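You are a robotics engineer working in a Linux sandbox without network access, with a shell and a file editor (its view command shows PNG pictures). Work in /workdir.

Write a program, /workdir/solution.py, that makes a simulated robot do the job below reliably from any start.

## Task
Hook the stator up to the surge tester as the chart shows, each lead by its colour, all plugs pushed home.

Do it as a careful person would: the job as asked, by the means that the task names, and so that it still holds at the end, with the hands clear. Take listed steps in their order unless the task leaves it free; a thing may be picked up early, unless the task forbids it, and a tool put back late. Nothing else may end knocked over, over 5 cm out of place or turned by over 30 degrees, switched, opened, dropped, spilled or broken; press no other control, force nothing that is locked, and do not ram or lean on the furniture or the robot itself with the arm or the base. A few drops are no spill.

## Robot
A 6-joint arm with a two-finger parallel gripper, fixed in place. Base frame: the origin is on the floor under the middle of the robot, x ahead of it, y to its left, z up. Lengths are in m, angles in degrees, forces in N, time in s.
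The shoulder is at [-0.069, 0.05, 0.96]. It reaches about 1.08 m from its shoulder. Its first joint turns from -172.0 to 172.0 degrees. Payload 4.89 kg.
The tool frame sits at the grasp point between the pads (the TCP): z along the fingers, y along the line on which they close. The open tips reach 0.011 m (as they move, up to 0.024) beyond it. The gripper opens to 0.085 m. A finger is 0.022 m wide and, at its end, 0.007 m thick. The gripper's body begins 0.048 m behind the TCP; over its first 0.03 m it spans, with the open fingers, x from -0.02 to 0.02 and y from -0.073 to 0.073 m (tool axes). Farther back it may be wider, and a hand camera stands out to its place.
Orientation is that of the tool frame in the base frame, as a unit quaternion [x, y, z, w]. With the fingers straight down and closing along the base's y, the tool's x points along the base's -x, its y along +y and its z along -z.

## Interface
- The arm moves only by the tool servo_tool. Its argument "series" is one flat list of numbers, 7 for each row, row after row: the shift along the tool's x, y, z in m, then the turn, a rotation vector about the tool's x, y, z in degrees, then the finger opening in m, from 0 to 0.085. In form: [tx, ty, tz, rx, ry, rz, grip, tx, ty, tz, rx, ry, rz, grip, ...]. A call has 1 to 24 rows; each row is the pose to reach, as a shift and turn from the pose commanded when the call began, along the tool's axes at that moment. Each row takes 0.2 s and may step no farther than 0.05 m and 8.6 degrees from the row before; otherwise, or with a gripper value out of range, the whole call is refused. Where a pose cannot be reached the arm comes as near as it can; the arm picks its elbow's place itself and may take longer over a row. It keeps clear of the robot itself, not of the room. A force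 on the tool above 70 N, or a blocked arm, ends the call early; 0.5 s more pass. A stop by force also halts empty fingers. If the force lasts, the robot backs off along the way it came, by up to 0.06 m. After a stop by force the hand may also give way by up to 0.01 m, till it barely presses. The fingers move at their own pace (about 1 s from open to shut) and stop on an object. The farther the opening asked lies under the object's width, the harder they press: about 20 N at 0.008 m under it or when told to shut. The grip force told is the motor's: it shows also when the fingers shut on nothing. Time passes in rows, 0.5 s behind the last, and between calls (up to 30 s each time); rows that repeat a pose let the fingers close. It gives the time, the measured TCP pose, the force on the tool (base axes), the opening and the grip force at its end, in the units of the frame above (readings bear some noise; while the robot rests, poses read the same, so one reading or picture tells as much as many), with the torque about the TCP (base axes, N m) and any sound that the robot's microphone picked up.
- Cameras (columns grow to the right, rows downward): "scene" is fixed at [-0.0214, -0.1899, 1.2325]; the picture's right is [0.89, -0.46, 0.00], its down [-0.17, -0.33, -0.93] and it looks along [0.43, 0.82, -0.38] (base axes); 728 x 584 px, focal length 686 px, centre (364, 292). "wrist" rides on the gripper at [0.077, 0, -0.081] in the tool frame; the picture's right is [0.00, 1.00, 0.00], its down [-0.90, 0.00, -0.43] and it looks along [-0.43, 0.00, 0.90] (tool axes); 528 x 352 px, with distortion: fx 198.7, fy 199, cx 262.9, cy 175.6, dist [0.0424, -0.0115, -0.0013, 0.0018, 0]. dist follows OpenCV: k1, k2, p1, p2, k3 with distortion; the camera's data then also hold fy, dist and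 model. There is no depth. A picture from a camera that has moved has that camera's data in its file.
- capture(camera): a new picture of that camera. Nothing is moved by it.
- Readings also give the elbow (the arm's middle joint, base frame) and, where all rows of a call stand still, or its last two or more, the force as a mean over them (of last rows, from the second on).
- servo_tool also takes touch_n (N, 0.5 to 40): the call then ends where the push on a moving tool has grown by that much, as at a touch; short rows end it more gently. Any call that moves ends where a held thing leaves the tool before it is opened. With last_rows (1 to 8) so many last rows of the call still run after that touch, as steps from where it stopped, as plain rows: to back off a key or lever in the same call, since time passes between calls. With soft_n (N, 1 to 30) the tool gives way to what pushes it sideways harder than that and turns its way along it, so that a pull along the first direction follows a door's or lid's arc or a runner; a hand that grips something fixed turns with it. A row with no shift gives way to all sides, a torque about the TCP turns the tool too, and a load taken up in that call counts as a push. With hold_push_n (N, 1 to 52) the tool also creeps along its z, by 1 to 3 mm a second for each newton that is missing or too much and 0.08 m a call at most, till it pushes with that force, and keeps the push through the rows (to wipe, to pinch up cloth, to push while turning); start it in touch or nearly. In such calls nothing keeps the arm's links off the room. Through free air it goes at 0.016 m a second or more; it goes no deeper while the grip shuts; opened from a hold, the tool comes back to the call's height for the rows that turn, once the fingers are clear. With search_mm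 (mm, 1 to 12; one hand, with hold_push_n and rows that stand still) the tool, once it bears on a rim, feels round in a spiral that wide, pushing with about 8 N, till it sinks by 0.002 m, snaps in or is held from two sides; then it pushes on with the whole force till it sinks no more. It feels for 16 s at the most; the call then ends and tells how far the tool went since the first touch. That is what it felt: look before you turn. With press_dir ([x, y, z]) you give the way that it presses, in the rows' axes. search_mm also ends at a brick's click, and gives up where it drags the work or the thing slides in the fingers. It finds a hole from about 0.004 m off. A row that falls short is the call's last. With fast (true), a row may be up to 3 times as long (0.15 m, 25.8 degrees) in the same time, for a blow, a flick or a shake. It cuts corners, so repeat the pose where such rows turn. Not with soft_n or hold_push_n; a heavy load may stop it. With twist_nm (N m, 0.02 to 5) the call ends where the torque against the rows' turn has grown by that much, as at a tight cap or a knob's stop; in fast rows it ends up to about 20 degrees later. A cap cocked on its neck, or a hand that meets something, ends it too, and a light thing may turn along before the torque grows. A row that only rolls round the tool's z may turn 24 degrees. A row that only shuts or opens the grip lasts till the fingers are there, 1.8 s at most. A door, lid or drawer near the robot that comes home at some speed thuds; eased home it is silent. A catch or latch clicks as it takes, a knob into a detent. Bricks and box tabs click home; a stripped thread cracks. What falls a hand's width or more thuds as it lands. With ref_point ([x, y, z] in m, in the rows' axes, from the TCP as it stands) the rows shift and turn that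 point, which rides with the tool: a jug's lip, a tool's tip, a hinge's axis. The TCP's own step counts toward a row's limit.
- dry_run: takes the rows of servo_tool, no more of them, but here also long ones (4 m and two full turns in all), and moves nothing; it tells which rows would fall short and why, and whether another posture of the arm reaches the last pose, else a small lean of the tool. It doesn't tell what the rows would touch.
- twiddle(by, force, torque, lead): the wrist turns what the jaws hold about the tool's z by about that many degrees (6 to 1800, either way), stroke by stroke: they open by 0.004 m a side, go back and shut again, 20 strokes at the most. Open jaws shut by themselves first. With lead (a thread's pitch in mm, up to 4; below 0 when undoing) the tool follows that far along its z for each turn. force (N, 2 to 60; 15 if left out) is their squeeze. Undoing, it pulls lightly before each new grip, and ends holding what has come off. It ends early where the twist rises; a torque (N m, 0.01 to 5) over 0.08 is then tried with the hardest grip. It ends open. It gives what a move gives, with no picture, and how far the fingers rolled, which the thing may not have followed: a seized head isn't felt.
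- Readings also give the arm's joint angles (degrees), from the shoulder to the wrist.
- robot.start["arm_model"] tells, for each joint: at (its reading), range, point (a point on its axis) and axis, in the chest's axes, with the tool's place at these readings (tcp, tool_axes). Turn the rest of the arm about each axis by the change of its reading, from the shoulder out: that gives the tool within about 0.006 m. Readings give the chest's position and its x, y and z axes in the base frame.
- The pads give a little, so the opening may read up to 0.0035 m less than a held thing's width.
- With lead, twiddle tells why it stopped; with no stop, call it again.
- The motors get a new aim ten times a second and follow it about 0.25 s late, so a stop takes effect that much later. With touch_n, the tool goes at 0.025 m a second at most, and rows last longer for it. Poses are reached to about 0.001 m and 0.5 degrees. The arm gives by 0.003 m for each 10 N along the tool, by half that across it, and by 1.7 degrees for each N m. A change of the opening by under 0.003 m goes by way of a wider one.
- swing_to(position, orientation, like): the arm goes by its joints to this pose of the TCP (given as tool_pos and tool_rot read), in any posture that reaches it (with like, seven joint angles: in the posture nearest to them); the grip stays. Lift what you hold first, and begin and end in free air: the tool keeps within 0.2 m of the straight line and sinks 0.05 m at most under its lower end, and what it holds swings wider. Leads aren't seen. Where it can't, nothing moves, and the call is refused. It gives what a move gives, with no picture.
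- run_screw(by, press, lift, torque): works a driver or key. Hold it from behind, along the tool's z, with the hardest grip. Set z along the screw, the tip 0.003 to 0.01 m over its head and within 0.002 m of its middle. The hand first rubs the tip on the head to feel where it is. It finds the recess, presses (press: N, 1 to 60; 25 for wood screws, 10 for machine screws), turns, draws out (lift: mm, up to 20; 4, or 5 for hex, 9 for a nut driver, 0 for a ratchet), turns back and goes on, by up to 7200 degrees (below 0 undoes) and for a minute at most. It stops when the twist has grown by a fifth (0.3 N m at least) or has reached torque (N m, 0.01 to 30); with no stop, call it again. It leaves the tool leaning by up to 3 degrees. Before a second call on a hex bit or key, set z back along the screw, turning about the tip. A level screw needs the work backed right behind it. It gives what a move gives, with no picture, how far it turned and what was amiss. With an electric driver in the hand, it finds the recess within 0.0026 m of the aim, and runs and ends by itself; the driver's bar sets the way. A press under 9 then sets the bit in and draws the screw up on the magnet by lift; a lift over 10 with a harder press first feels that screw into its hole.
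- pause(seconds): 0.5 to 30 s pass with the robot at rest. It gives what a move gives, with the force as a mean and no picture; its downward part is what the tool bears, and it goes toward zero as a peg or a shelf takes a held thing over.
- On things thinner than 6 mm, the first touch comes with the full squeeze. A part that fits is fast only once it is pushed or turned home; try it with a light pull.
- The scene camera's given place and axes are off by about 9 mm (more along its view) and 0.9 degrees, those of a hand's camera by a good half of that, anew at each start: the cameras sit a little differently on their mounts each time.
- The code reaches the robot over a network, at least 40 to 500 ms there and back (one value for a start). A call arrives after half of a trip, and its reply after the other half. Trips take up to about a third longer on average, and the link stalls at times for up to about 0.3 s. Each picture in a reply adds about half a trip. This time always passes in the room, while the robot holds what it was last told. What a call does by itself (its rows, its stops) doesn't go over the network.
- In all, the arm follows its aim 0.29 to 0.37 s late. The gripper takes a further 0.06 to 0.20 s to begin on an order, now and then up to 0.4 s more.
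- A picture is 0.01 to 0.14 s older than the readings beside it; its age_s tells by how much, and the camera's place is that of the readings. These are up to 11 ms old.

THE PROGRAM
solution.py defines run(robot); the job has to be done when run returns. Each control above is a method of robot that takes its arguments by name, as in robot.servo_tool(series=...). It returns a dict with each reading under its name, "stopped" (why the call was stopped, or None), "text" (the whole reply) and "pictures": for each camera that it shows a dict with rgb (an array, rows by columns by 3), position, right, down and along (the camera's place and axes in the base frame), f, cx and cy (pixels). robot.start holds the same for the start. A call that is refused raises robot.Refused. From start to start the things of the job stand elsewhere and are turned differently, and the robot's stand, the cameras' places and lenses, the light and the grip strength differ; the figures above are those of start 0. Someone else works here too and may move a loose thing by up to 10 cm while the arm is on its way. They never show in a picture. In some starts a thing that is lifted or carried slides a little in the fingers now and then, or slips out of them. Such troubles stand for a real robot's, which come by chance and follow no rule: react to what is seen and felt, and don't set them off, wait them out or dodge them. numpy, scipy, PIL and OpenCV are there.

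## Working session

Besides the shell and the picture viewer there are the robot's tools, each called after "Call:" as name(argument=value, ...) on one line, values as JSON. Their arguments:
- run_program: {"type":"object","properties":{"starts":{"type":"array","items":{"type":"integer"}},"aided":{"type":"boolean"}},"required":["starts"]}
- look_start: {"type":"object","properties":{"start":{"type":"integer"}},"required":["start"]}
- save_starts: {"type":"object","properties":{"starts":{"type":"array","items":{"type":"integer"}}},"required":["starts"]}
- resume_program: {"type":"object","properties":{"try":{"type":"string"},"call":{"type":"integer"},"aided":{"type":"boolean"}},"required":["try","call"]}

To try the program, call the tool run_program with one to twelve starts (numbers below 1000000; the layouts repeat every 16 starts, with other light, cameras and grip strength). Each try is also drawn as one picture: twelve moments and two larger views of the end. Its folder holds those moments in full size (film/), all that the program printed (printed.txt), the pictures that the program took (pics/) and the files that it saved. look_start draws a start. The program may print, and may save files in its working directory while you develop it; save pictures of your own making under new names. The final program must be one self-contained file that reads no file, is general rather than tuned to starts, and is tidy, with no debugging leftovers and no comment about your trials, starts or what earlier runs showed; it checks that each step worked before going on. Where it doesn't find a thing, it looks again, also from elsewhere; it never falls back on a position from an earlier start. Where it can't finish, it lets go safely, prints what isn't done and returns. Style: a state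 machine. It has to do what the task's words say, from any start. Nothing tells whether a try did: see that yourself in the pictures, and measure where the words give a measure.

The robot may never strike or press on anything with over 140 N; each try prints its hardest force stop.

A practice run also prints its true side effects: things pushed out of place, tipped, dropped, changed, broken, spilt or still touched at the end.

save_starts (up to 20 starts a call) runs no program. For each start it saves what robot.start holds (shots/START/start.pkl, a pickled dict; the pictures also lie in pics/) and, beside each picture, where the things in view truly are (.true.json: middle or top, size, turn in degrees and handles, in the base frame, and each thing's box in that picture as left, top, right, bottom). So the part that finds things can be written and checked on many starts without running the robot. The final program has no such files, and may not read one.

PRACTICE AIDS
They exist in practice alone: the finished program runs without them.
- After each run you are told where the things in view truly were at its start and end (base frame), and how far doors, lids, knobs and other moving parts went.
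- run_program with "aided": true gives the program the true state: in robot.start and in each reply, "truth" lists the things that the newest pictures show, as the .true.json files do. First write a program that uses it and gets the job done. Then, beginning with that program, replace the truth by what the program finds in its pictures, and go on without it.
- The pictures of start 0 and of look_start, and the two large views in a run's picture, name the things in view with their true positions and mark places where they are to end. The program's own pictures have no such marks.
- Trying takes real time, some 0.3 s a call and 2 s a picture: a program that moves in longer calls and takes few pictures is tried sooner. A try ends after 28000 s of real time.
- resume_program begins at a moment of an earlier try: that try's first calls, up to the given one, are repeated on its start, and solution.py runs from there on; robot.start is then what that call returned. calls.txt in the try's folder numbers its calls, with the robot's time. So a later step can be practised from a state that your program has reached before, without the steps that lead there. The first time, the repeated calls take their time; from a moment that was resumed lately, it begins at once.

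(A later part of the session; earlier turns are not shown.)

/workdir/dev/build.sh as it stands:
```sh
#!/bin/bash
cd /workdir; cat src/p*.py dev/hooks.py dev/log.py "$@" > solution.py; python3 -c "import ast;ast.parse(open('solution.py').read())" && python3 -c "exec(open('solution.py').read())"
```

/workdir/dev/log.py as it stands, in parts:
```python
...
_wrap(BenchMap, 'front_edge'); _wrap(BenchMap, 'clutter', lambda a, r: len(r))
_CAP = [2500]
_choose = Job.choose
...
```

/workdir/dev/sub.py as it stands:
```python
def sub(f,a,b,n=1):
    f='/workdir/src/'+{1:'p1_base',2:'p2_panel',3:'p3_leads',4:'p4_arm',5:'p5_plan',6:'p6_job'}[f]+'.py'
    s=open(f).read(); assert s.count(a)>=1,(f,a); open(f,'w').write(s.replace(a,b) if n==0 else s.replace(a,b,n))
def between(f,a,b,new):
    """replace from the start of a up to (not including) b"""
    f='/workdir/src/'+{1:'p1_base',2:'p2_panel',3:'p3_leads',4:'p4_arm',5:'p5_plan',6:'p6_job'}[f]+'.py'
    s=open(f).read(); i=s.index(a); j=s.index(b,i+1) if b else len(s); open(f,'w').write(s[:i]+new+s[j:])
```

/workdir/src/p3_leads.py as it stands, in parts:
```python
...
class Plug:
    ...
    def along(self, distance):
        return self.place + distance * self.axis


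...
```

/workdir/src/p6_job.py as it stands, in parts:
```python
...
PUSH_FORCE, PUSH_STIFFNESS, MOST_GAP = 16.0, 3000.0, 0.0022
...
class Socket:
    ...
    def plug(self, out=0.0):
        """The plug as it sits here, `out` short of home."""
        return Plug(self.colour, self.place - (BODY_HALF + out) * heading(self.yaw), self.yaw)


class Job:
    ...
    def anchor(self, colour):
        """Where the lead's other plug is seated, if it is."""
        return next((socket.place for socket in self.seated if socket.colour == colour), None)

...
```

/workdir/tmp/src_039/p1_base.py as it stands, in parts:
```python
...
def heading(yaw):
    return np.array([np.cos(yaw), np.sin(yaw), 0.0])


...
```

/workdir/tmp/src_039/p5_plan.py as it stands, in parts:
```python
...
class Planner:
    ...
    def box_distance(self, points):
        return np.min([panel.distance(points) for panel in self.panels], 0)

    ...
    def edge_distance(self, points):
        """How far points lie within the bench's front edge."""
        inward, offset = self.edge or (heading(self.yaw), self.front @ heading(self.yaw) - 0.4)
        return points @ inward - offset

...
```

```bash
cd /workdir && dev/py - <<'E'
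from sub import sub
sub(6, '''        """Take next the plug that lies nearest the boxes, unless that would swing its fellow off the bench."""
        def order(plug):
            before = (self.plan.front - plug.place) @ heading(self.plan.yaw)
            return (min(self.plan.box_distance(plug.place), 0.1) + 0.2 * self.plan.box_distance(plug.along(-0.1))
                    + 0.5 * before)
''', '''        """Take next the plug that lies nearest the boxes, unless a plug at the bench's edge might be swung off."""
        def order(plug):
            before = (self.plan.front - plug.place) @ heading(self.plan.yaw)
            at_risk = self.anchor(plug.colour) is not None and self.plan.edge_distance(plug.place) < NEAR_EDGE
            return (min(self.plan.box_distance(plug.place), 0.1) + 0.2 * self.plan.box_distance(plug.along(-0.1))
                    + 0.5 * before - at_risk)
''')
sub(6, "if self.plan.edge_distance(outer.place) < 0.045:", "if self.plan.edge_distance(outer.place) < NEAR_EDGE:")
sub(6, "PUSH_FORCE, PUSH_STIFFNESS, MOST_GAP = 16.0, 3000.0, 0.0022", "PUSH_FORCE, PUSH_STIFFNESS = 16.0, 3000.0\nMOST_GAP, NEAR_EDGE = 0.0022, 0.045")
E
sed -i 's/_CAP = \[2500\]/_CAP = [3200]/' dev/log.py; dev/build.sh; awk 'length>120' src/p*.py
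```

```text
(no output)
```

Call:
run_program(starts=[225,226,234,235,228,237,231,224])

```text
start 225: the program ran to its end; ended at 1679 s after 590 calls; force stops 0; side effects: none; picture: runs/043_start225/film.png
truly, at the start (base frame, m): red test lead middle [0.312, -0.536, 0.743]; red test plug middle [0.494, -0.353, 0.746], turned -42.0 degrees; red test plug middle [0.129, -0.718, 0.746], turned -40.0 degrees; yellow test lead middle [0.327, -0.688, 0.743]; yellow test plug middle [0.468, -0.472, 0.746], turned -39.0 degrees; yellow test plug middle [0.195, -0.91, 0.746], turned 148.0 degrees; blue test lead middle [0.264, -0.526, 0.743]; blue test plug middle [0.439, -0.337, 0.746], turned -41.0 degrees; blue test plug middle [0.087, -0.714, 0.746], turned 128.0 degrees; black test lead middle [0.387, -0.695, 0.743]; black test plug middle [0.521, -0.474, 0.746], turned -29.0 degrees; black test plug middle [0.253, -0.915, 0.746], turned 0.0 degrees; green test lead middle [0.361, -0.534, 0.743]; green test plug middle [0.541, -0.349, 0.746], turned -42.0 degrees; green test plug middle [0.18, -0.718, 0.746], turned 123.0 degrees
truly, at the end (base frame, m): red test lead middle [0.372, -0.517, 0.756]; red test plug middle [0.578, -0.492, 0.779], turned -126.0 degrees; red test plug middle [0.317, -0.69, 0.78], turned 157.0 degrees; yellow test lead middle [0.339, -0.579, 0.757]; yellow test plug middle [0.55, -0.521, 0.78], turned -133.0 degrees; yellow test plug middle [0.263, -0.749, 0.78], turned 51.0 degrees; blue test lead middle [0.358, -0.496, 0.758]; blue test plug middle [0.522, -0.549, 0.78], turned -133.0 degrees; blue test plug middle [0.372, -0.632, 0.78], turned -134.0 degrees; black test lead middle [0.369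, -0.608, 0.767]; black test plug middle [0.494, -0.578, 0.78], turned -134.0 degrees; black test plug middle [0.29, -0.72, 0.78], turned -133.0 degrees; green test lead middle [0.386, -0.551, 0.761]; green test plug middle [0.466, -0.606, 0.78], turned -136.0 degrees; green test plug middle [0.344, -0.661, 0.78], turned 48.0 degrees; stator contact block middle [0.396, -0.763, 0.831], turned -133.0 degrees
All ten plugs are home.
10 seated; {'scan': 6, 'free_lead': 5, 'peel': 4, 'inspect': 13, 'put_down': 2, 'reseat': 1, 'slide_out': 1, 'check': 1} pushes 10 last finish

start 226: the program ran to its end; ended at 1442 s after 493 calls; force stops 0; side effects: none; picture: runs/043_start226/film.png
truly, at the start (base frame, m): red test lead middle [0.306, 0.515, 0.743]; red test plug middle [0.297, 0.769, 0.746], turned 18.0 degrees; red test plug middle [0.305, 0.259, 0.746], turned 6.0 degrees; yellow test lead middle [0.367, 0.51, 0.743]; yellow test plug middle [0.366, 0.768, 0.746], turned 2.0 degrees; yellow test plug middle [0.367, 0.252, 0.746], turned 177.0 degrees; blue test lead middle [0.243, 0.464, 0.743]; blue test plug middle [0.244, 0.721, 0.746], turned 2.0 degrees; blue test plug middle [0.24, 0.205, 0.746], turned 156.0 degrees; black test lead middle [0.428, 0.466, 0.743]; black test plug middle [0.428, 0.722, 0.746], turned -4.0 degrees; black test plug middle [0.442, 0.209, 0.746], turned -178.0 degrees; green test lead middle [0.265, 0.593, 0.743]; green test plug middle [0.256, 0.85, 0.746], turned 6.0 degrees; green test plug middle [0.311, 0.348, 0.746], turned -153.0 degrees
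truly, at the end (base frame, m): red test lead middle [0.337, 0.544, 0.761]; red test plug middle [0.46, 0.712, 0.78], turned 96.0 degrees; red test plug middle [0.425, 0.369, 0.78], turned 99.0 degrees; yellow test lead middle [0.359, 0.478, 0.756]; yellow test plug middle [0.462, 0.672, 0.78], turned -84.0 degrees; yellow test plug middle [0.429, 0.289, 0.78], turned 97.0 degrees; blue test lead middle [0.327, 0.559, 0.76]; blue test plug middle [0.464, 0.632, 0.78], turned -87.0 degrees; blue test plug middle [0.421, 0.449, 0.78], turned 98.0 degrees; black test lead middle [0.329, 0.471, 0.757]; black test plug middle [0.467, 0.592, 0.78], turned -82.0 degrees; black test plug middle [0.427, 0.329, 0.78], turned -87.0 degrees; green test lead middle [0.318, 0.501, 0.757]; green test plug middle [0.469, 0.552, 0.78], turned -85.0 degrees; green test plug middle [0.423, 0.409, 0.78], turned -89.0 degrees; stator contact block middle [0.532, 0.374, 0.831], turned -87.0 degrees
All ten plugs are home.
10 seated; {'scan': 2, 'free_lead': 1, 'peel': 1, 'inspect': 16, 'draw_out': 3, 'reseat': 2, 'put_down': 1, 'check': 2} pushes 10 last finish

start 234: the program ran to its end; ended at 1389 s after 525 calls; force stops 0; side effects: none; picture: runs/043_start234/film.png
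truly, at the start (base frame, m): red test lead middle [0.344, 0.528, 0.743]; red test plug middle [0.343, 0.786, 0.746], turned 3.0 degrees; red test plug middle [0.343, 0.27, 0.746], turned 6.0 degrees; yellow test lead middle [0.495, 0.394, 0.744]; yellow test plug middle [0.488, 0.636, 0.746], turned -22.0 degrees; yellow test plug middle [0.564, 0.152, 0.746], turned 16.0 degrees; blue test lead middle [0.43, 0.618, 0.743]; blue test plug middle [0.433, 0.874, 0.746], turned 2.0 degrees; blue test plug middle [0.426, 0.364, 0.747], turned -24.0 degrees; black test lead middle [0.413, 0.485, 0.744]; black test plug middle [0.419, 0.74, 0.746], turned 178.0 degrees; black test plug middle [0.417, 0.229, 0.746], turned -1.0 degrees; green test lead middle [0.382, 0.495, 0.743]; green test plug middle [0.377, 0.753, 0.746], turned 3.0 degrees; green test plug middle [0.385, 0.237, 0.746], turned 166.0 degrees
truly, at the end (base frame, m): red test lead middle [0.389, 0.536, 0.76]; red test plug middle [0.502, 0.701, 0.78], turned 81.0 degrees; red test plug middle [0.497, 0.374, 0.78], turned -98.0 degrees; yellow test lead middle [0.406, 0.478, 0.755]; yellow test plug middle [0.503, 0.661, 0.78], turned -87.0 degrees; yellow test plug middle [0.484, 0.295, 0.78], turned 81.0 degrees; blue test lead middle [0.418, 0.59, 0.753]; blue test plug middle [0.504, 0.621, 0.78], turned -90.0 degrees; blue test plug middle [0.509, 0.453, 0.78], turned 84.0 degrees; black test lead middle [0.407, 0.496, 0.755]; black test plug middle [0.505, 0.581, 0.78], turned -90.0 degrees; black test plug middle [0.49, 0.334, 0.78], turned -117.0 degrees; green test lead middle [0.398, 0.473, 0.762]; green test plug middle [0.506, 0.541, 0.78], turned -89.0 degrees; green test plug middle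 [0.503, 0.413, 0.78], turned 81.0 degrees; stator contact block middle [0.602, 0.357, 0.831], turned -99.0 degrees
All ten plugs are home.
10 seated; {'scan': 3, 'free_lead': 2, 'peel': 2, 'inspect': 17, 'draw_out': 1, 'put_down': 3, 'tow': 1, 'check': 1} pushes 10 last finish

start 235: the program ran to its end; ended at 1615 s after 537 calls; force stops 0; side effects: none; picture: runs/043_start235/film.png
truly, at the start (base frame, m): red test lead middle [0.354, 0.539, 0.744]; red test plug middle [0.424, 0.778, 0.746], turned -33.0 degrees; red test plug middle [0.348, 0.284, 0.746], turned 179.0 degrees; yellow test lead middle [0.49, 0.626, 0.743]; yellow test plug middle [0.502, 0.882, 0.746], turned 178.0 degrees; yellow test plug middle [0.492, 0.369, 0.746], turned 1.0 degrees; blue test lead middle [0.326, 0.644, 0.744]; blue test plug middle [0.323, 0.387, 0.746], turned -5.0 degrees; black test lead middle [0.461, 0.526, 0.743]; black test plug middle [0.448, 0.784, 0.746], turned 8.0 degrees; black test plug middle [0.49, 0.271, 0.746], turned -172.0 degrees; green test lead middle [0.35, 0.605, 0.743]; green test plug middle [0.392, 0.351, 0.746], turned 176.0 degrees; small rotor middle [0.46, 0.125, 0.807], turned -90.0 degrees; stator frame middle [0.565, 0.125, 0.77], turned -90.0 degrees; fan cowl middle [0.37, 0.07, 0.755], turned -90.0 degrees
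truly, at the end (base frame, m): red test lead middle [0.395, 0.544, 0.756]; red test plug middle [0.472, 0.73, 0.78], turned 102.0 degrees; red test plug middle [0.526, 0.416, 0.78], turned 95.0 degrees; yellow test lead middle [0.439, 0.495, 0.753]; yellow test plug middle [0.484, 0.692, 0.78], turned 105.0 degrees; yellow test plug middle [0.531, 0.336, 0.78], turned 96.0 degrees; blue test lead middle [0.377, 0.565, 0.76]; blue test plug middle [0.496, 0.654, 0.78], turned 104.0 degrees; blue test plug middle [0.521, 0.496, 0.78], turned 32.0 degrees; black test lead middle [0.414, 0.484, 0.754]; black test plug middle [0.508, 0.616, 0.78], turned -61.0 degrees; black test plug middle [0.528, 0.376, 0.78], turned -84.0 degrees; green test lead middle [0.408, 0.55, 0.759]; green test plug middle [0.52, 0.578, 0.78], turned -83.0 degrees; green test plug middle [0.523, 0.456, 0.78], turned 95.0 degrees; stator contact block middle [0.633, 0.423, 0.831], turned -86.0 degrees
All ten plugs are home.
10 seated; {'scan': 4, 'free_lead': 3, 'peel': 2, 'inspect': 15, 'draw_out': 2, 'tow': 1, 'put_down': 1, 'check': 2, 'reseat': 1} pushes 10 last finish

start 228: the program ran to its end; ended at 1438 s after 580 calls; force stops 0; side effects: none; picture: runs/043_start228/film.png
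truly, at the start (base frame, m): red test lead middle [0.551, -0.289, 0.743]; red test plug middle [0.552, -0.031, 0.746], turned 2.0 degrees; red test plug middle [0.548, -0.547, 0.746], turned 9.0 degrees; yellow test lead middle [0.653, -0.179, 0.743]; yellow test plug middle [0.631, 0.078, 0.746], turned 5.0 degrees; yellow test plug middle [0.669, -0.437, 0.746], turned 177.0 degrees; blue test lead middle [0.58, -0.387, 0.744]; blue test plug middle [0.517, -0.137, 0.746], turned 13.0 degrees; blue test plug middle [0.641, -0.638, 0.746], turned -167.0 degrees; black test lead middle [0.698, -0.346, 0.743]; black test plug middle [0.661, -0.091, 0.746], turned 10.0 degrees; black test plug middle [0.733, -0.602, 0.746], turned 174.0 degrees; green test lead middle [0.635, -0.277, 0.743]; green test plug middle [0.591, -0.022, 0.746], turned 13.0 degrees; green test plug middle [0.68, -0.531, 0.746], turned 128.0 degrees
truly, at the end (base frame, m): red test lead middle [0.638, -0.235, 0.762]; red test plug middle [0.757, -0.08, 0.78], turned -91.0 degrees; red test plug middle [0.74, -0.407, 0.78], turned 102.0 degrees; yellow test lead middle [0.644, -0.297, 0.758]; yellow test plug middle [0.754, -0.12, 0.78], turned 86.0 degrees; yellow test plug middle [0.726, -0.486, 0.78], turned 86.0 degrees; blue test lead middle [0.641, -0.283, 0.761]; blue test plug middle [0.752, -0.16, 0.78], turned -99.0 degrees; blue test plug middle [0.755, -0.329, 0.78], turned -97.0 degrees; black test lead middle [0.624, -0.312, 0.754]; black test plug middle [0.75, -0.2, 0.78], turned -94.0 degrees; black test plug middle [0.733, -0.447, 0.78], turned -114.0 degrees; green test lead middle [0.641, -0.236, 0.758]; green test plug middle [0.748, -0.24, 0.78], turned -93.0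 degrees; green test plug middle [0.747, -0.368, 0.78], turned 108.0 degrees; stator contact block middle [0.846, -0.427, 0.831], turned -100.0 degrees
All ten plugs are home.
10 seated; {'scan': 2, 'inspect': 22, 'tow': 5, 'draw_out': 1, 'put_down': 3, 'check': 1} pushes 10 last finish

start 237: the program ran to its end; ended at 1280 s after 473 calls; force stops 0; side effects: none; picture: runs/043_start237/film.png
truly, at the start (base frame, m): red test lead middle [0.317, 0.484, 0.743]; red test plug middle [0.3, 0.741, 0.746], turned 6.0 degrees; red test plug middle [0.333, 0.226, 0.746], turned 10.0 degrees; yellow test lead middle [0.452, 0.624, 0.743]; yellow test plug middle [0.409, 0.874, 0.746], turned 11.0 degrees; yellow test plug middle [0.466, 0.372, 0.746], turned -3.0 degrees; blue test lead middle [0.281, 0.671, 0.743]; blue test plug middle [0.303, 0.928, 0.746], turned -3.0 degrees; blue test plug middle [0.258, 0.414, 0.746], turned 167.0 degrees; black test lead middle [0.446, 0.517, 0.744]; black test plug middle [0.393, 0.761, 0.747], turned 25.0 degrees; black test plug middle [0.451, 0.26, 0.746], turned -179.0 degrees; green test lead middle [0.378, 0.553, 0.743]; green test plug middle [0.338, 0.808, 0.746], turned 11.0 degrees; green test plug middle [0.417, 0.298, 0.746], turned 176.0 degrees; small rotor middle [0.41, 0.125, 0.807], turned -90.0 degrees
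truly, at the end (base frame, m): red test lead middle [0.359, 0.57, 0.758]; red test plug middle [0.448, 0.74, 0.78], turned -81.0 degrees; red test plug middle [0.492, 0.426, 0.78], turned -87.0 degrees; yellow test lead middle [0.375, 0.51, 0.757]; yellow test plug middle [0.454, 0.7, 0.78], turned -81.0 degrees; yellow test plug middle [0.493, 0.346, 0.78], turned -93.0 degrees; blue test lead middle [0.344, 0.568, 0.758]; blue test plug middle [0.459, 0.661, 0.78], turned -81.0 degrees; blue test plug middle [0.492, 0.506, 0.78], turned -91.0 degrees; black test lead middle [0.388, 0.501, 0.756]; black test plug middle [0.465, 0.621, 0.78], turned -81.0 degrees; black test plug middle [0.493, 0.386, 0.78], turned -89.0 degrees; green test lead middle [0.383, 0.536, 0.76]; green test plug middle [0.471, 0.581, 0.78], turned -82.0 degrees; green test plug middle [0.492, 0.466, 0.78], turned -99.0 degrees; stator contact block middle [0.6, 0.427, 0.831], turned -89.0 degrees
All ten plugs are home.
10 seated; {'scan': 2, 'inspect': 15, 'draw_out': 2, 'slide_out': 1, 'back_off': 1, 'lost': 1, 'reseat': 2, 'tow': 1, 'put_down': 1, 'check': 2} pushes 10 last finish

start 231: the program ran to its end; ended at 1356 s after 451 calls; force stops 0; side effects: none; picture: runs/043_start231/film.png
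truly, at the start (base frame, m): red test lead middle [0.308, 0.47, 0.743]; red test plug middle [0.295, 0.728, 0.746], turned 6.0 degrees; red test plug middle [0.321, 0.212, 0.746], turned 9.0 degrees; yellow test lead middle [0.44, 0.678, 0.743]; yellow test plug middle [0.451, 0.935, 0.746], turned 0.0 degrees; yellow test plug middle [0.428, 0.42, 0.746], turned 173.0 degrees; blue test lead middle [0.251, 0.585, 0.743]; blue test plug middle [0.26, 0.843, 0.746], turned 0.0 degrees; blue test plug middle [0.241, 0.327, 0.746], turned 169.0 degrees; black test lead middle [0.383, 0.548, 0.743]; black test plug middle [0.398, 0.806, 0.746], turned -3.0 degrees; black test plug middle [0.366, 0.29, 0.746], turned 168.0 degrees; green test lead middle [0.415, 0.503, 0.743]; green test plug middle [0.405, 0.759, 0.746], turned 11.0 degrees; green test plug middle [0.401, 0.245, 0.746], turned 116.0 degrees
truly, at the end (base frame, m): red test lead middle [0.355, 0.566, 0.758]; red test plug middle [0.47, 0.726, 0.78], turned -59.0 degrees; red test plug middle [0.471, 0.415, 0.78], turned 84.0 degrees; yellow test lead middle [0.386, 0.516, 0.754]; yellow test plug middle [0.475, 0.687, 0.78], turned -80.0 degrees; yellow test plug middle [0.458, 0.336, 0.78], turned 90.0 degrees; blue test lead middle [0.349, 0.564, 0.759]; blue test plug middle [0.482, 0.647, 0.78], turned -84.0 degrees; blue test plug middle [0.483, 0.494, 0.78], turned 132.0 degrees; black test lead middle [0.385, 0.528, 0.757]; black test plug middle [0.488, 0.607, 0.78], turned -82.0 degrees; black test plug middle [0.465, 0.375, 0.78], turned 81.0 degrees; green test lead middle [0.405, 0.504, 0.755]; green test plug middle [0.494, 0.568, 0.78], turned -83.0 degrees; green test plug middle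 [0.477, 0.454, 0.78], turned 81.0 degrees; stator contact block middle [0.576, 0.399, 0.831], turned -99.0 degrees
All ten plugs are home.
10 seated; {'scan': 2, 'inspect': 15, 'put_down': 3, 'draw_out': 1, 'check': 1} pushes 10 last finish

start 224: the program ran to its end; ended at 1124 s after 451 calls; force stops 0; side effects: none; picture: runs/043_start224/film.png
truly, at the start (base frame, m): red test lead middle [0.297, 0.558, 0.743]; red test plug middle [0.296, 0.816, 0.746], turned 3.0 degrees; red test plug middle [0.298, 0.3, 0.746], turned 7.0 degrees; yellow test lead middle [0.374, 0.655, 0.743]; yellow test plug middle [0.395, 0.909, 0.746], turned -7.0 degrees; yellow test plug middle [0.358, 0.4, 0.746], turned 170.0 degrees; blue test lead middle [0.266, 0.575, 0.743]; blue test plug middle [0.262, 0.833, 0.746], turned 3.0 degrees; blue test plug middle [0.269, 0.317, 0.746], turned 172.0 degrees; black test lead middle [0.449, 0.467, 0.743]; black test plug middle [0.423, 0.723, 0.746], turned 8.0 degrees; black test plug middle [0.474, 0.21, 0.746], turned 172.0 degrees; green test lead middle [0.366, 0.652, 0.744]; green test plug middle [0.439, 0.898, 0.746], turned 167.0 degrees; green test plug middle [0.318, 0.401, 0.746], turned -3.0 degrees; small rotor middle [0.41, 0.125, 0.807], turned -90.0 degrees
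truly, at the end (base frame, m): red test lead middle [0.36, 0.575, 0.756]; red test plug middle [0.466, 0.758, 0.78], turned -88.0 degrees; red test plug middle [0.454, 0.415, 0.78], turned 100.0 degrees; yellow test lead middle [0.384, 0.531, 0.762]; yellow test plug middle [0.465, 0.718, 0.78], turned -56.0 degrees; yellow test plug middle [0.465, 0.336, 0.78], turned -82.0 degrees; blue test lead middle [0.327, 0.571, 0.759]; blue test plug middle [0.465, 0.678, 0.78], turned -90.0 degrees; blue test plug middle [0.443, 0.494, 0.78], turned -88.0 degrees; black test lead middle [0.352, 0.512, 0.756]; black test plug middle [0.465, 0.638, 0.78], turned -90.0 degrees; black test plug middle [0.46, 0.375, 0.78], turned -96.0 degrees; green test lead middle [0.33, 0.546, 0.76]; green test plug middle [0.465, 0.598, 0.78], turned -87.0 degrees; green test plug middle [0.448, 0.454, 0.78], turned -82.0 degrees; stator contact block middle [0.56, 0.43, 0.831], turned -82.0 degrees
All ten plugs are home.
10 seated; {'scan': 2, 'inspect': 13, 'draw_out': 1, 'slide_out': 2, 'put_down': 2, 'give_back': 1, 'reseat': 2, 'check': 2} pushes 10 last finish
```

```bash
cd /workdir && ls && wc -l src/*.py && cat src/p1_base.py
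```

```text
dev
pics
runs
shots
solution.py
src
start0
tmp
   221 src/p1_base.py
   224 src/p2_panel.py
   369 src/p3_leads.py
   160 src/p4_arm.py
   271 src/p5_plan.py
   828 src/p6_job.py
  2073 total
"""Hook the stator up to the surge tester: five leads, ten plugs.

The job is a state machine (class Job). Its main line is

    find_bench > find_panels > measure_panels > scan > choose
    > inspect > grasp > carry > sight_socket > aim > push_home > release > choose ... > check > finish

with side states for a lead under a box (free_lead, peel), a plug that the fingers cannot get at (draw_out, tow,
fetch, postpone) and a step that went wrong (give_back, put_down, back_off, lost, reseat, free_fingers, start_over).
"""
from collections import Counter
from itertools import product

import cv2
import numpy as np
from scipy import ndimage
from scipy.optimize import least_squares
from scipy.spatial import KDTree
from scipy.spatial.transform import Rotation

# Lengths are in metres, angles in radians, forces in newtons.
BENCH_Z = 0.74
SOCKET_HEIGHT, SOCKET_PITCH, RING_RADIUS, HOLE_RADIUS = 0.04, 0.04, 0.008, 0.0022
PANEL_WIDTH = 0.22
BODY_HALF, BODY_RADIUS, PIN_LENGTH, BOOT_LENGTH = 0.0134, 0.0065, 0.013, 0.0102
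CABLE_RADIUS, LEAD_LENGTH = 0.0024, 0.47
COLOURS = ("red", "yellow", "green", "blue", "black")
HUES = {"red": (-3, 20), "yellow": (42, 22), "green": (115, 40), "blue": (215, 30)}
CAMERA_MOUNT, CAMERA_SIGHT = np.array([0.0768, 0.0, -0.0814]), np.array([-0.3, 0.0, 0.954])
UP = np.array([0.0, 0.0, 1.0])
rad = np.radians


def heading(yaw):
    return np.array([np.cos(yaw), np.sin(yaw), 0.0])


def left_of(yaw):
    return np.array([-np.sin(yaw), np.cos(yaw), 0.0])


def wrap(angle):
    return (angle + np.pi) % (2 * np.pi) - np.pi


def at_height(point, z):
    return np.array([point[0], point[1], z])


def turn(rotvec):
    return Rotation.from_rotvec(rotvec).as_matrix()


def turn_between(start, end):
    """The rotation vector, in the axes of `start`, that takes it to `end`."""
    return Rotation.from_matrix(start.T @ end).as_rotvec()


def hand_axes(yaw, tilt, roll=0.0):
    """Fingers down, tips ahead by `tilt` along `yaw`, camera behind; `roll` leans the hand to the right."""
    ahead = heading(yaw)
    z = np.sin(tilt) * ahead - np.cos(tilt) * UP
    x = -np.cos(tilt) * ahead - np.sin(tilt) * UP
    return turn(ahead * roll) @ np.column_stack([x, np.cross(z, x), z])


def disc(radius):
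    return cv2.getStructuringElement(cv2.MORPH_ELLIPSE, (2 * radius + 1, 2 * radius + 1))


# ---------------------------------------------------------------- the hand's shape

def tip_reach(opening):
    """How far the finger tips lie beyond the TCP."""
    return np.sqrt(0.0575 ** 2 - (opening / 2 - 0.0057) ** 2) - 0.033


def hand_parts(opening):
    """Convex parts of the fingers and the palm: (outline in the tool's y and z, half width in x)."""
    pad, tip = opening / 2, tip_reach(opening)
    swing = rad(32.7) - np.arcsin((pad - 0.0057) / 0.0575)
    knuckle_y, knuckle_z = 0.0306 + 0.0318 * np.cos(swing), -0.0835 + 0.0318 * np.sin(swing)
    side = [
        ([(pad, tip), (pad + 0.008, tip), (pad + 0.008, tip - 0.038), (pad, tip - 0.038)], 0.011),
        ([(pad + 0.006, tip - 0.005), (pad + 0.013, tip - 0.008), (pad + 0.015, tip - 0.04),
          (pad + 0.003, tip - 0.04)], 0.009),
        ([(pad + 0.002, tip - 0.039), (pad + 0.014, tip - 0.038), (pad + 0.032, tip - 0.048),
          (pad + 0.028, tip - 0.058), (pad + 0.002, tip - 0.05)], 0.0145),
        ([(pad + 0.031, tip - 0.047), (knuckle_y + 0.007, knuckle_z), (knuckle_y, knuckle_z - 0.007),
          (pad + 0.019, tip - 0.052)], 0.0145),
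        ([(pad + 0.001, tip - 0.043), (pad + 0.013, tip - 0.039), (0.021, -0.08), (0.007, -0.074)], 0.0195),
        ([(knuckle_y, knuckle_z + 0.005), (knuckle_y, knuckle_z - 0.007), (0.03, -0.091), (0.03, -0.075)], 0.014),
    ]
    parts = [(np.array(outline) * (sign, 1), half) for outline, half in side for sign in (1, -1)]
    palm = np.array([(-0.02, -0.047), (0.02, -0.047), (0.038, -0.064), (0.038, -0.1), (-0.038, -0.1), (-0.038, -0.064)])
    return parts + [(palm, 0.017)]


def prism_points(outline, half, spacing=0.008):
    """Points along the edges of an outline drawn out to either side in x."""
    rim = np.vstack([np.linspace(a, b, int(np.linalg.norm(b - a) / spacing) + 1, endpoint=False)
                     for a, b in zip(outline, np.roll(outline, -1, 0))])
    return np.vstack([np.column_stack([np.full(len(rim), x), rim]) for x in (-half, 0.0, half)])


def hand_points(opening):
    """Points on the whole hand with its camera and its side box, in the tool frame."""
    points = [prism_points(*part) for part in hand_parts(opening)]
    around = np.linspace(0, 2 * np.pi, 16, endpoint=False)
    for z in np.arange(-0.092, -0.24, -0.02):
        points.append(np.column_stack([0.04 * np.cos(around), 0.04 * np.sin(around), np.full(16, z)]))
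    cube = np.array([(x, y, z) for x in (-1, 0, 1) for y in (-1, 0, 1) for z in (-1, 0, 1)])
    points.append(cube * (0.012, 0.02, 0.021) + (-0.046, 0, -0.099))
    points.append(cube * (0.02, 0.018, 0.02) + (0.084, 0, -0.095))
    return np.vstack(points)


# ---------------------------------------------------------------- pictures

class View:
    """A picture and its camera. `mount` corrects the camera's told place: a shift and a turn in its own axes."""

    def __init__(self, picture, mount=None, tool=None, opening=None):
        self.rgb = np.asarray(picture["rgb"], np.float32)
        u, _, vt = np.linalg.svd(np.column_stack([picture["right"], picture["down"], picture["along"]]))
        self.told_axes, self.told_place = u @ vt, np.array(picture["position"], float)
        self.focal = np.array([picture["f"], picture.get("fy", picture["f"])], float)
        self.centre = np.array([picture["cx"], picture["cy"]], float)
        self.dist = np.array(picture.get("dist", np.zeros(5)), float)
        self.size = np.array(self.rgb.shape[1::-1])
        self.tool, self.opening = tool, opening
        self.set_mount(np.zeros(6) if mount is None else mount)

    def set_mount(self, mount):
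        self.place = self.told_place + self.told_axes @ mount[:3]
        self.axes = self.told_axes @ turn(mount[3:])

    def project(self, points):
        """Pixels of points; what lies behind or far beside the camera lands outside the picture."""
        local = (points - self.place) @ self.axes
        depth = np.maximum(local[..., 2], 1e-4)
        x, y = local[..., 0] / depth, local[..., 1] / depth
        k1, k2, p1, p2 = self.dist[:4]
        r2 = np.minimum(x * x + y * y, 3.2)
        scale = 1 + k1 * r2 + k2 * r2 * r2
        x, y = np.clip(x, -6, 6), np.clip(y, -6, 6)
        bent = np.stack([x * scale + 2 * p1 * x * y + p2 * (r2 + 2 * x * x),
                         y * scale + 2 * p2 * x * y + p1 * (r2 + 2 * y * y)], -1)
        return bent * self.focal + self.centre

    def rays(self, pixels):
        plain = (np.asarray(pixels, float).reshape(-1, 1, 2) - self.centre) / self.focal
        plain = cv2.undistortPoints(plain, np.eye(3), self.dist).reshape(-1, 2)
        return np.column_stack([plain, np.ones(len(plain))]) @ self.axes.T

    def on_level(self, pixels, z):
        """Where the rays through these pixels meet the height z."""
        rays = self.rays(pixels)
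        return self.place + rays * ((z - self.place[2]) / np.minimum(rays[:, 2:], -1e-3))

    def sample(self, image, points, outside=0.0):
        """An image of this view's size, read at a grid of points in space."""
        pixels = self.project(points).astype(np.float32)
        return cv2.remap(image, pixels[..., 0], pixels[..., 1], cv2.INTER_LINEAR,
                         borderMode=cv2.BORDER_CONSTANT, borderValue=outside)

    def hand_mask(self, margin=3):
        """The pixels that the hand may cover."""
        mask = np.zeros(self.rgb.shape[:2], np.uint8)
        if self.tool is not None:
            axes, tcp = self.tool
            for part in hand_parts(self.opening):
                pixels = self.project(prism_points(*part) @ axes.T + tcp)
                cv2.fillConvexPoly(mask, cv2.convexHull(np.round(pixels * 16).astype(np.int32)), 1, shift=4)
        return cv2.dilate(mask, disc(margin)) > 0


def tint(rgb, ground):
    """Hue (degrees) and strength of a colour's departure from the ground's colour, whatever the brightness."""
    ratio = (rgb + 6) / (ground + 6)
    red, green, blue = np.moveaxis(ratio / ratio.sum(-1, keepdims=True), -1, 0)
    x, y = red - (green + blue) / 2, (green - blue) * 0.866
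    return np.degrees(np.arctan2(y, x)), np.hypot(x, y)


def hue_masks(rgb, ground, least):
    """Per lead colour, the pixels that have its hue at least so strongly."""
    hue, strength = tint(rgb, ground)
    return {colour: (strength > least) & (np.abs((hue - middle + 180) % 360 - 180) < spread)
            for colour, (middle, spread) in HUES.items()}


def find_work_area(views):
    """Middle of the coloured leads on the bench and the yaw that faces across them, or None."""
    strands = []
    for view in views:
        ground = cv2.medianBlur(view.rgb.astype(np.uint8), 31).astype(np.float32)
        bluish = ground[..., 2] > 0.97 * ground[..., 1]
        for colour, mask in hue_masks(view.rgb, ground, 0.07).items():
            mask = (mask & bluish & (view.rgb.max(2) > 35)).astype(np.uint8)
            count, labels = cv2.connectedComponents(cv2.dilate(mask, disc(4)))
            for label in range(1, count):
                rows, columns = np.nonzero((labels == label) & (mask > 0))
                if len(rows) < 40:
                    continue
                points = view.on_level(np.column_stack([columns, rows]), BENCH_Z)[:, :2]
                along = np.linalg.svd(points - points.mean(0), full_matrices=False)[2][0]
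                offsets = (points - points.mean(0)) @ along
                middle, length = points.mean(0) + along * (offsets.max() + offsets.min()) / 2, np.ptp(offsets)
                if 0.15 < length < 1.4 * LEAD_LENGTH and 0.25 < np.linalg.norm(middle) < 1.05:
                    strands.append((colour, middle, np.arctan2(along[1], along[0]), length))
    groups = [[s for s in strands if np.linalg.norm(s[1] - middle) < 0.25 and abs(np.sin(s[2] - angle)) < 0.45]
              for _, middle, angle, _ in strands]
    groups = [group for group in groups if len({s[0] for s in group}) >= 3]
    if not groups:
        return None
    group = max(groups, key=lambda g: sum(s[3] ** 2 for s in g))
    weights = np.array([s[3] ** 3 for s in group])
    middle = at_height(np.average([s[1] for s in group], 0, weights), BENCH_Z)
    yaw = np.angle(np.sum(weights * np.exp(2j * np.array([s[2] for s in group])))) / 2 + np.pi / 2
    return middle, wrap(yaw if heading(yaw) @ middle > 0 else yaw + np.pi)
```

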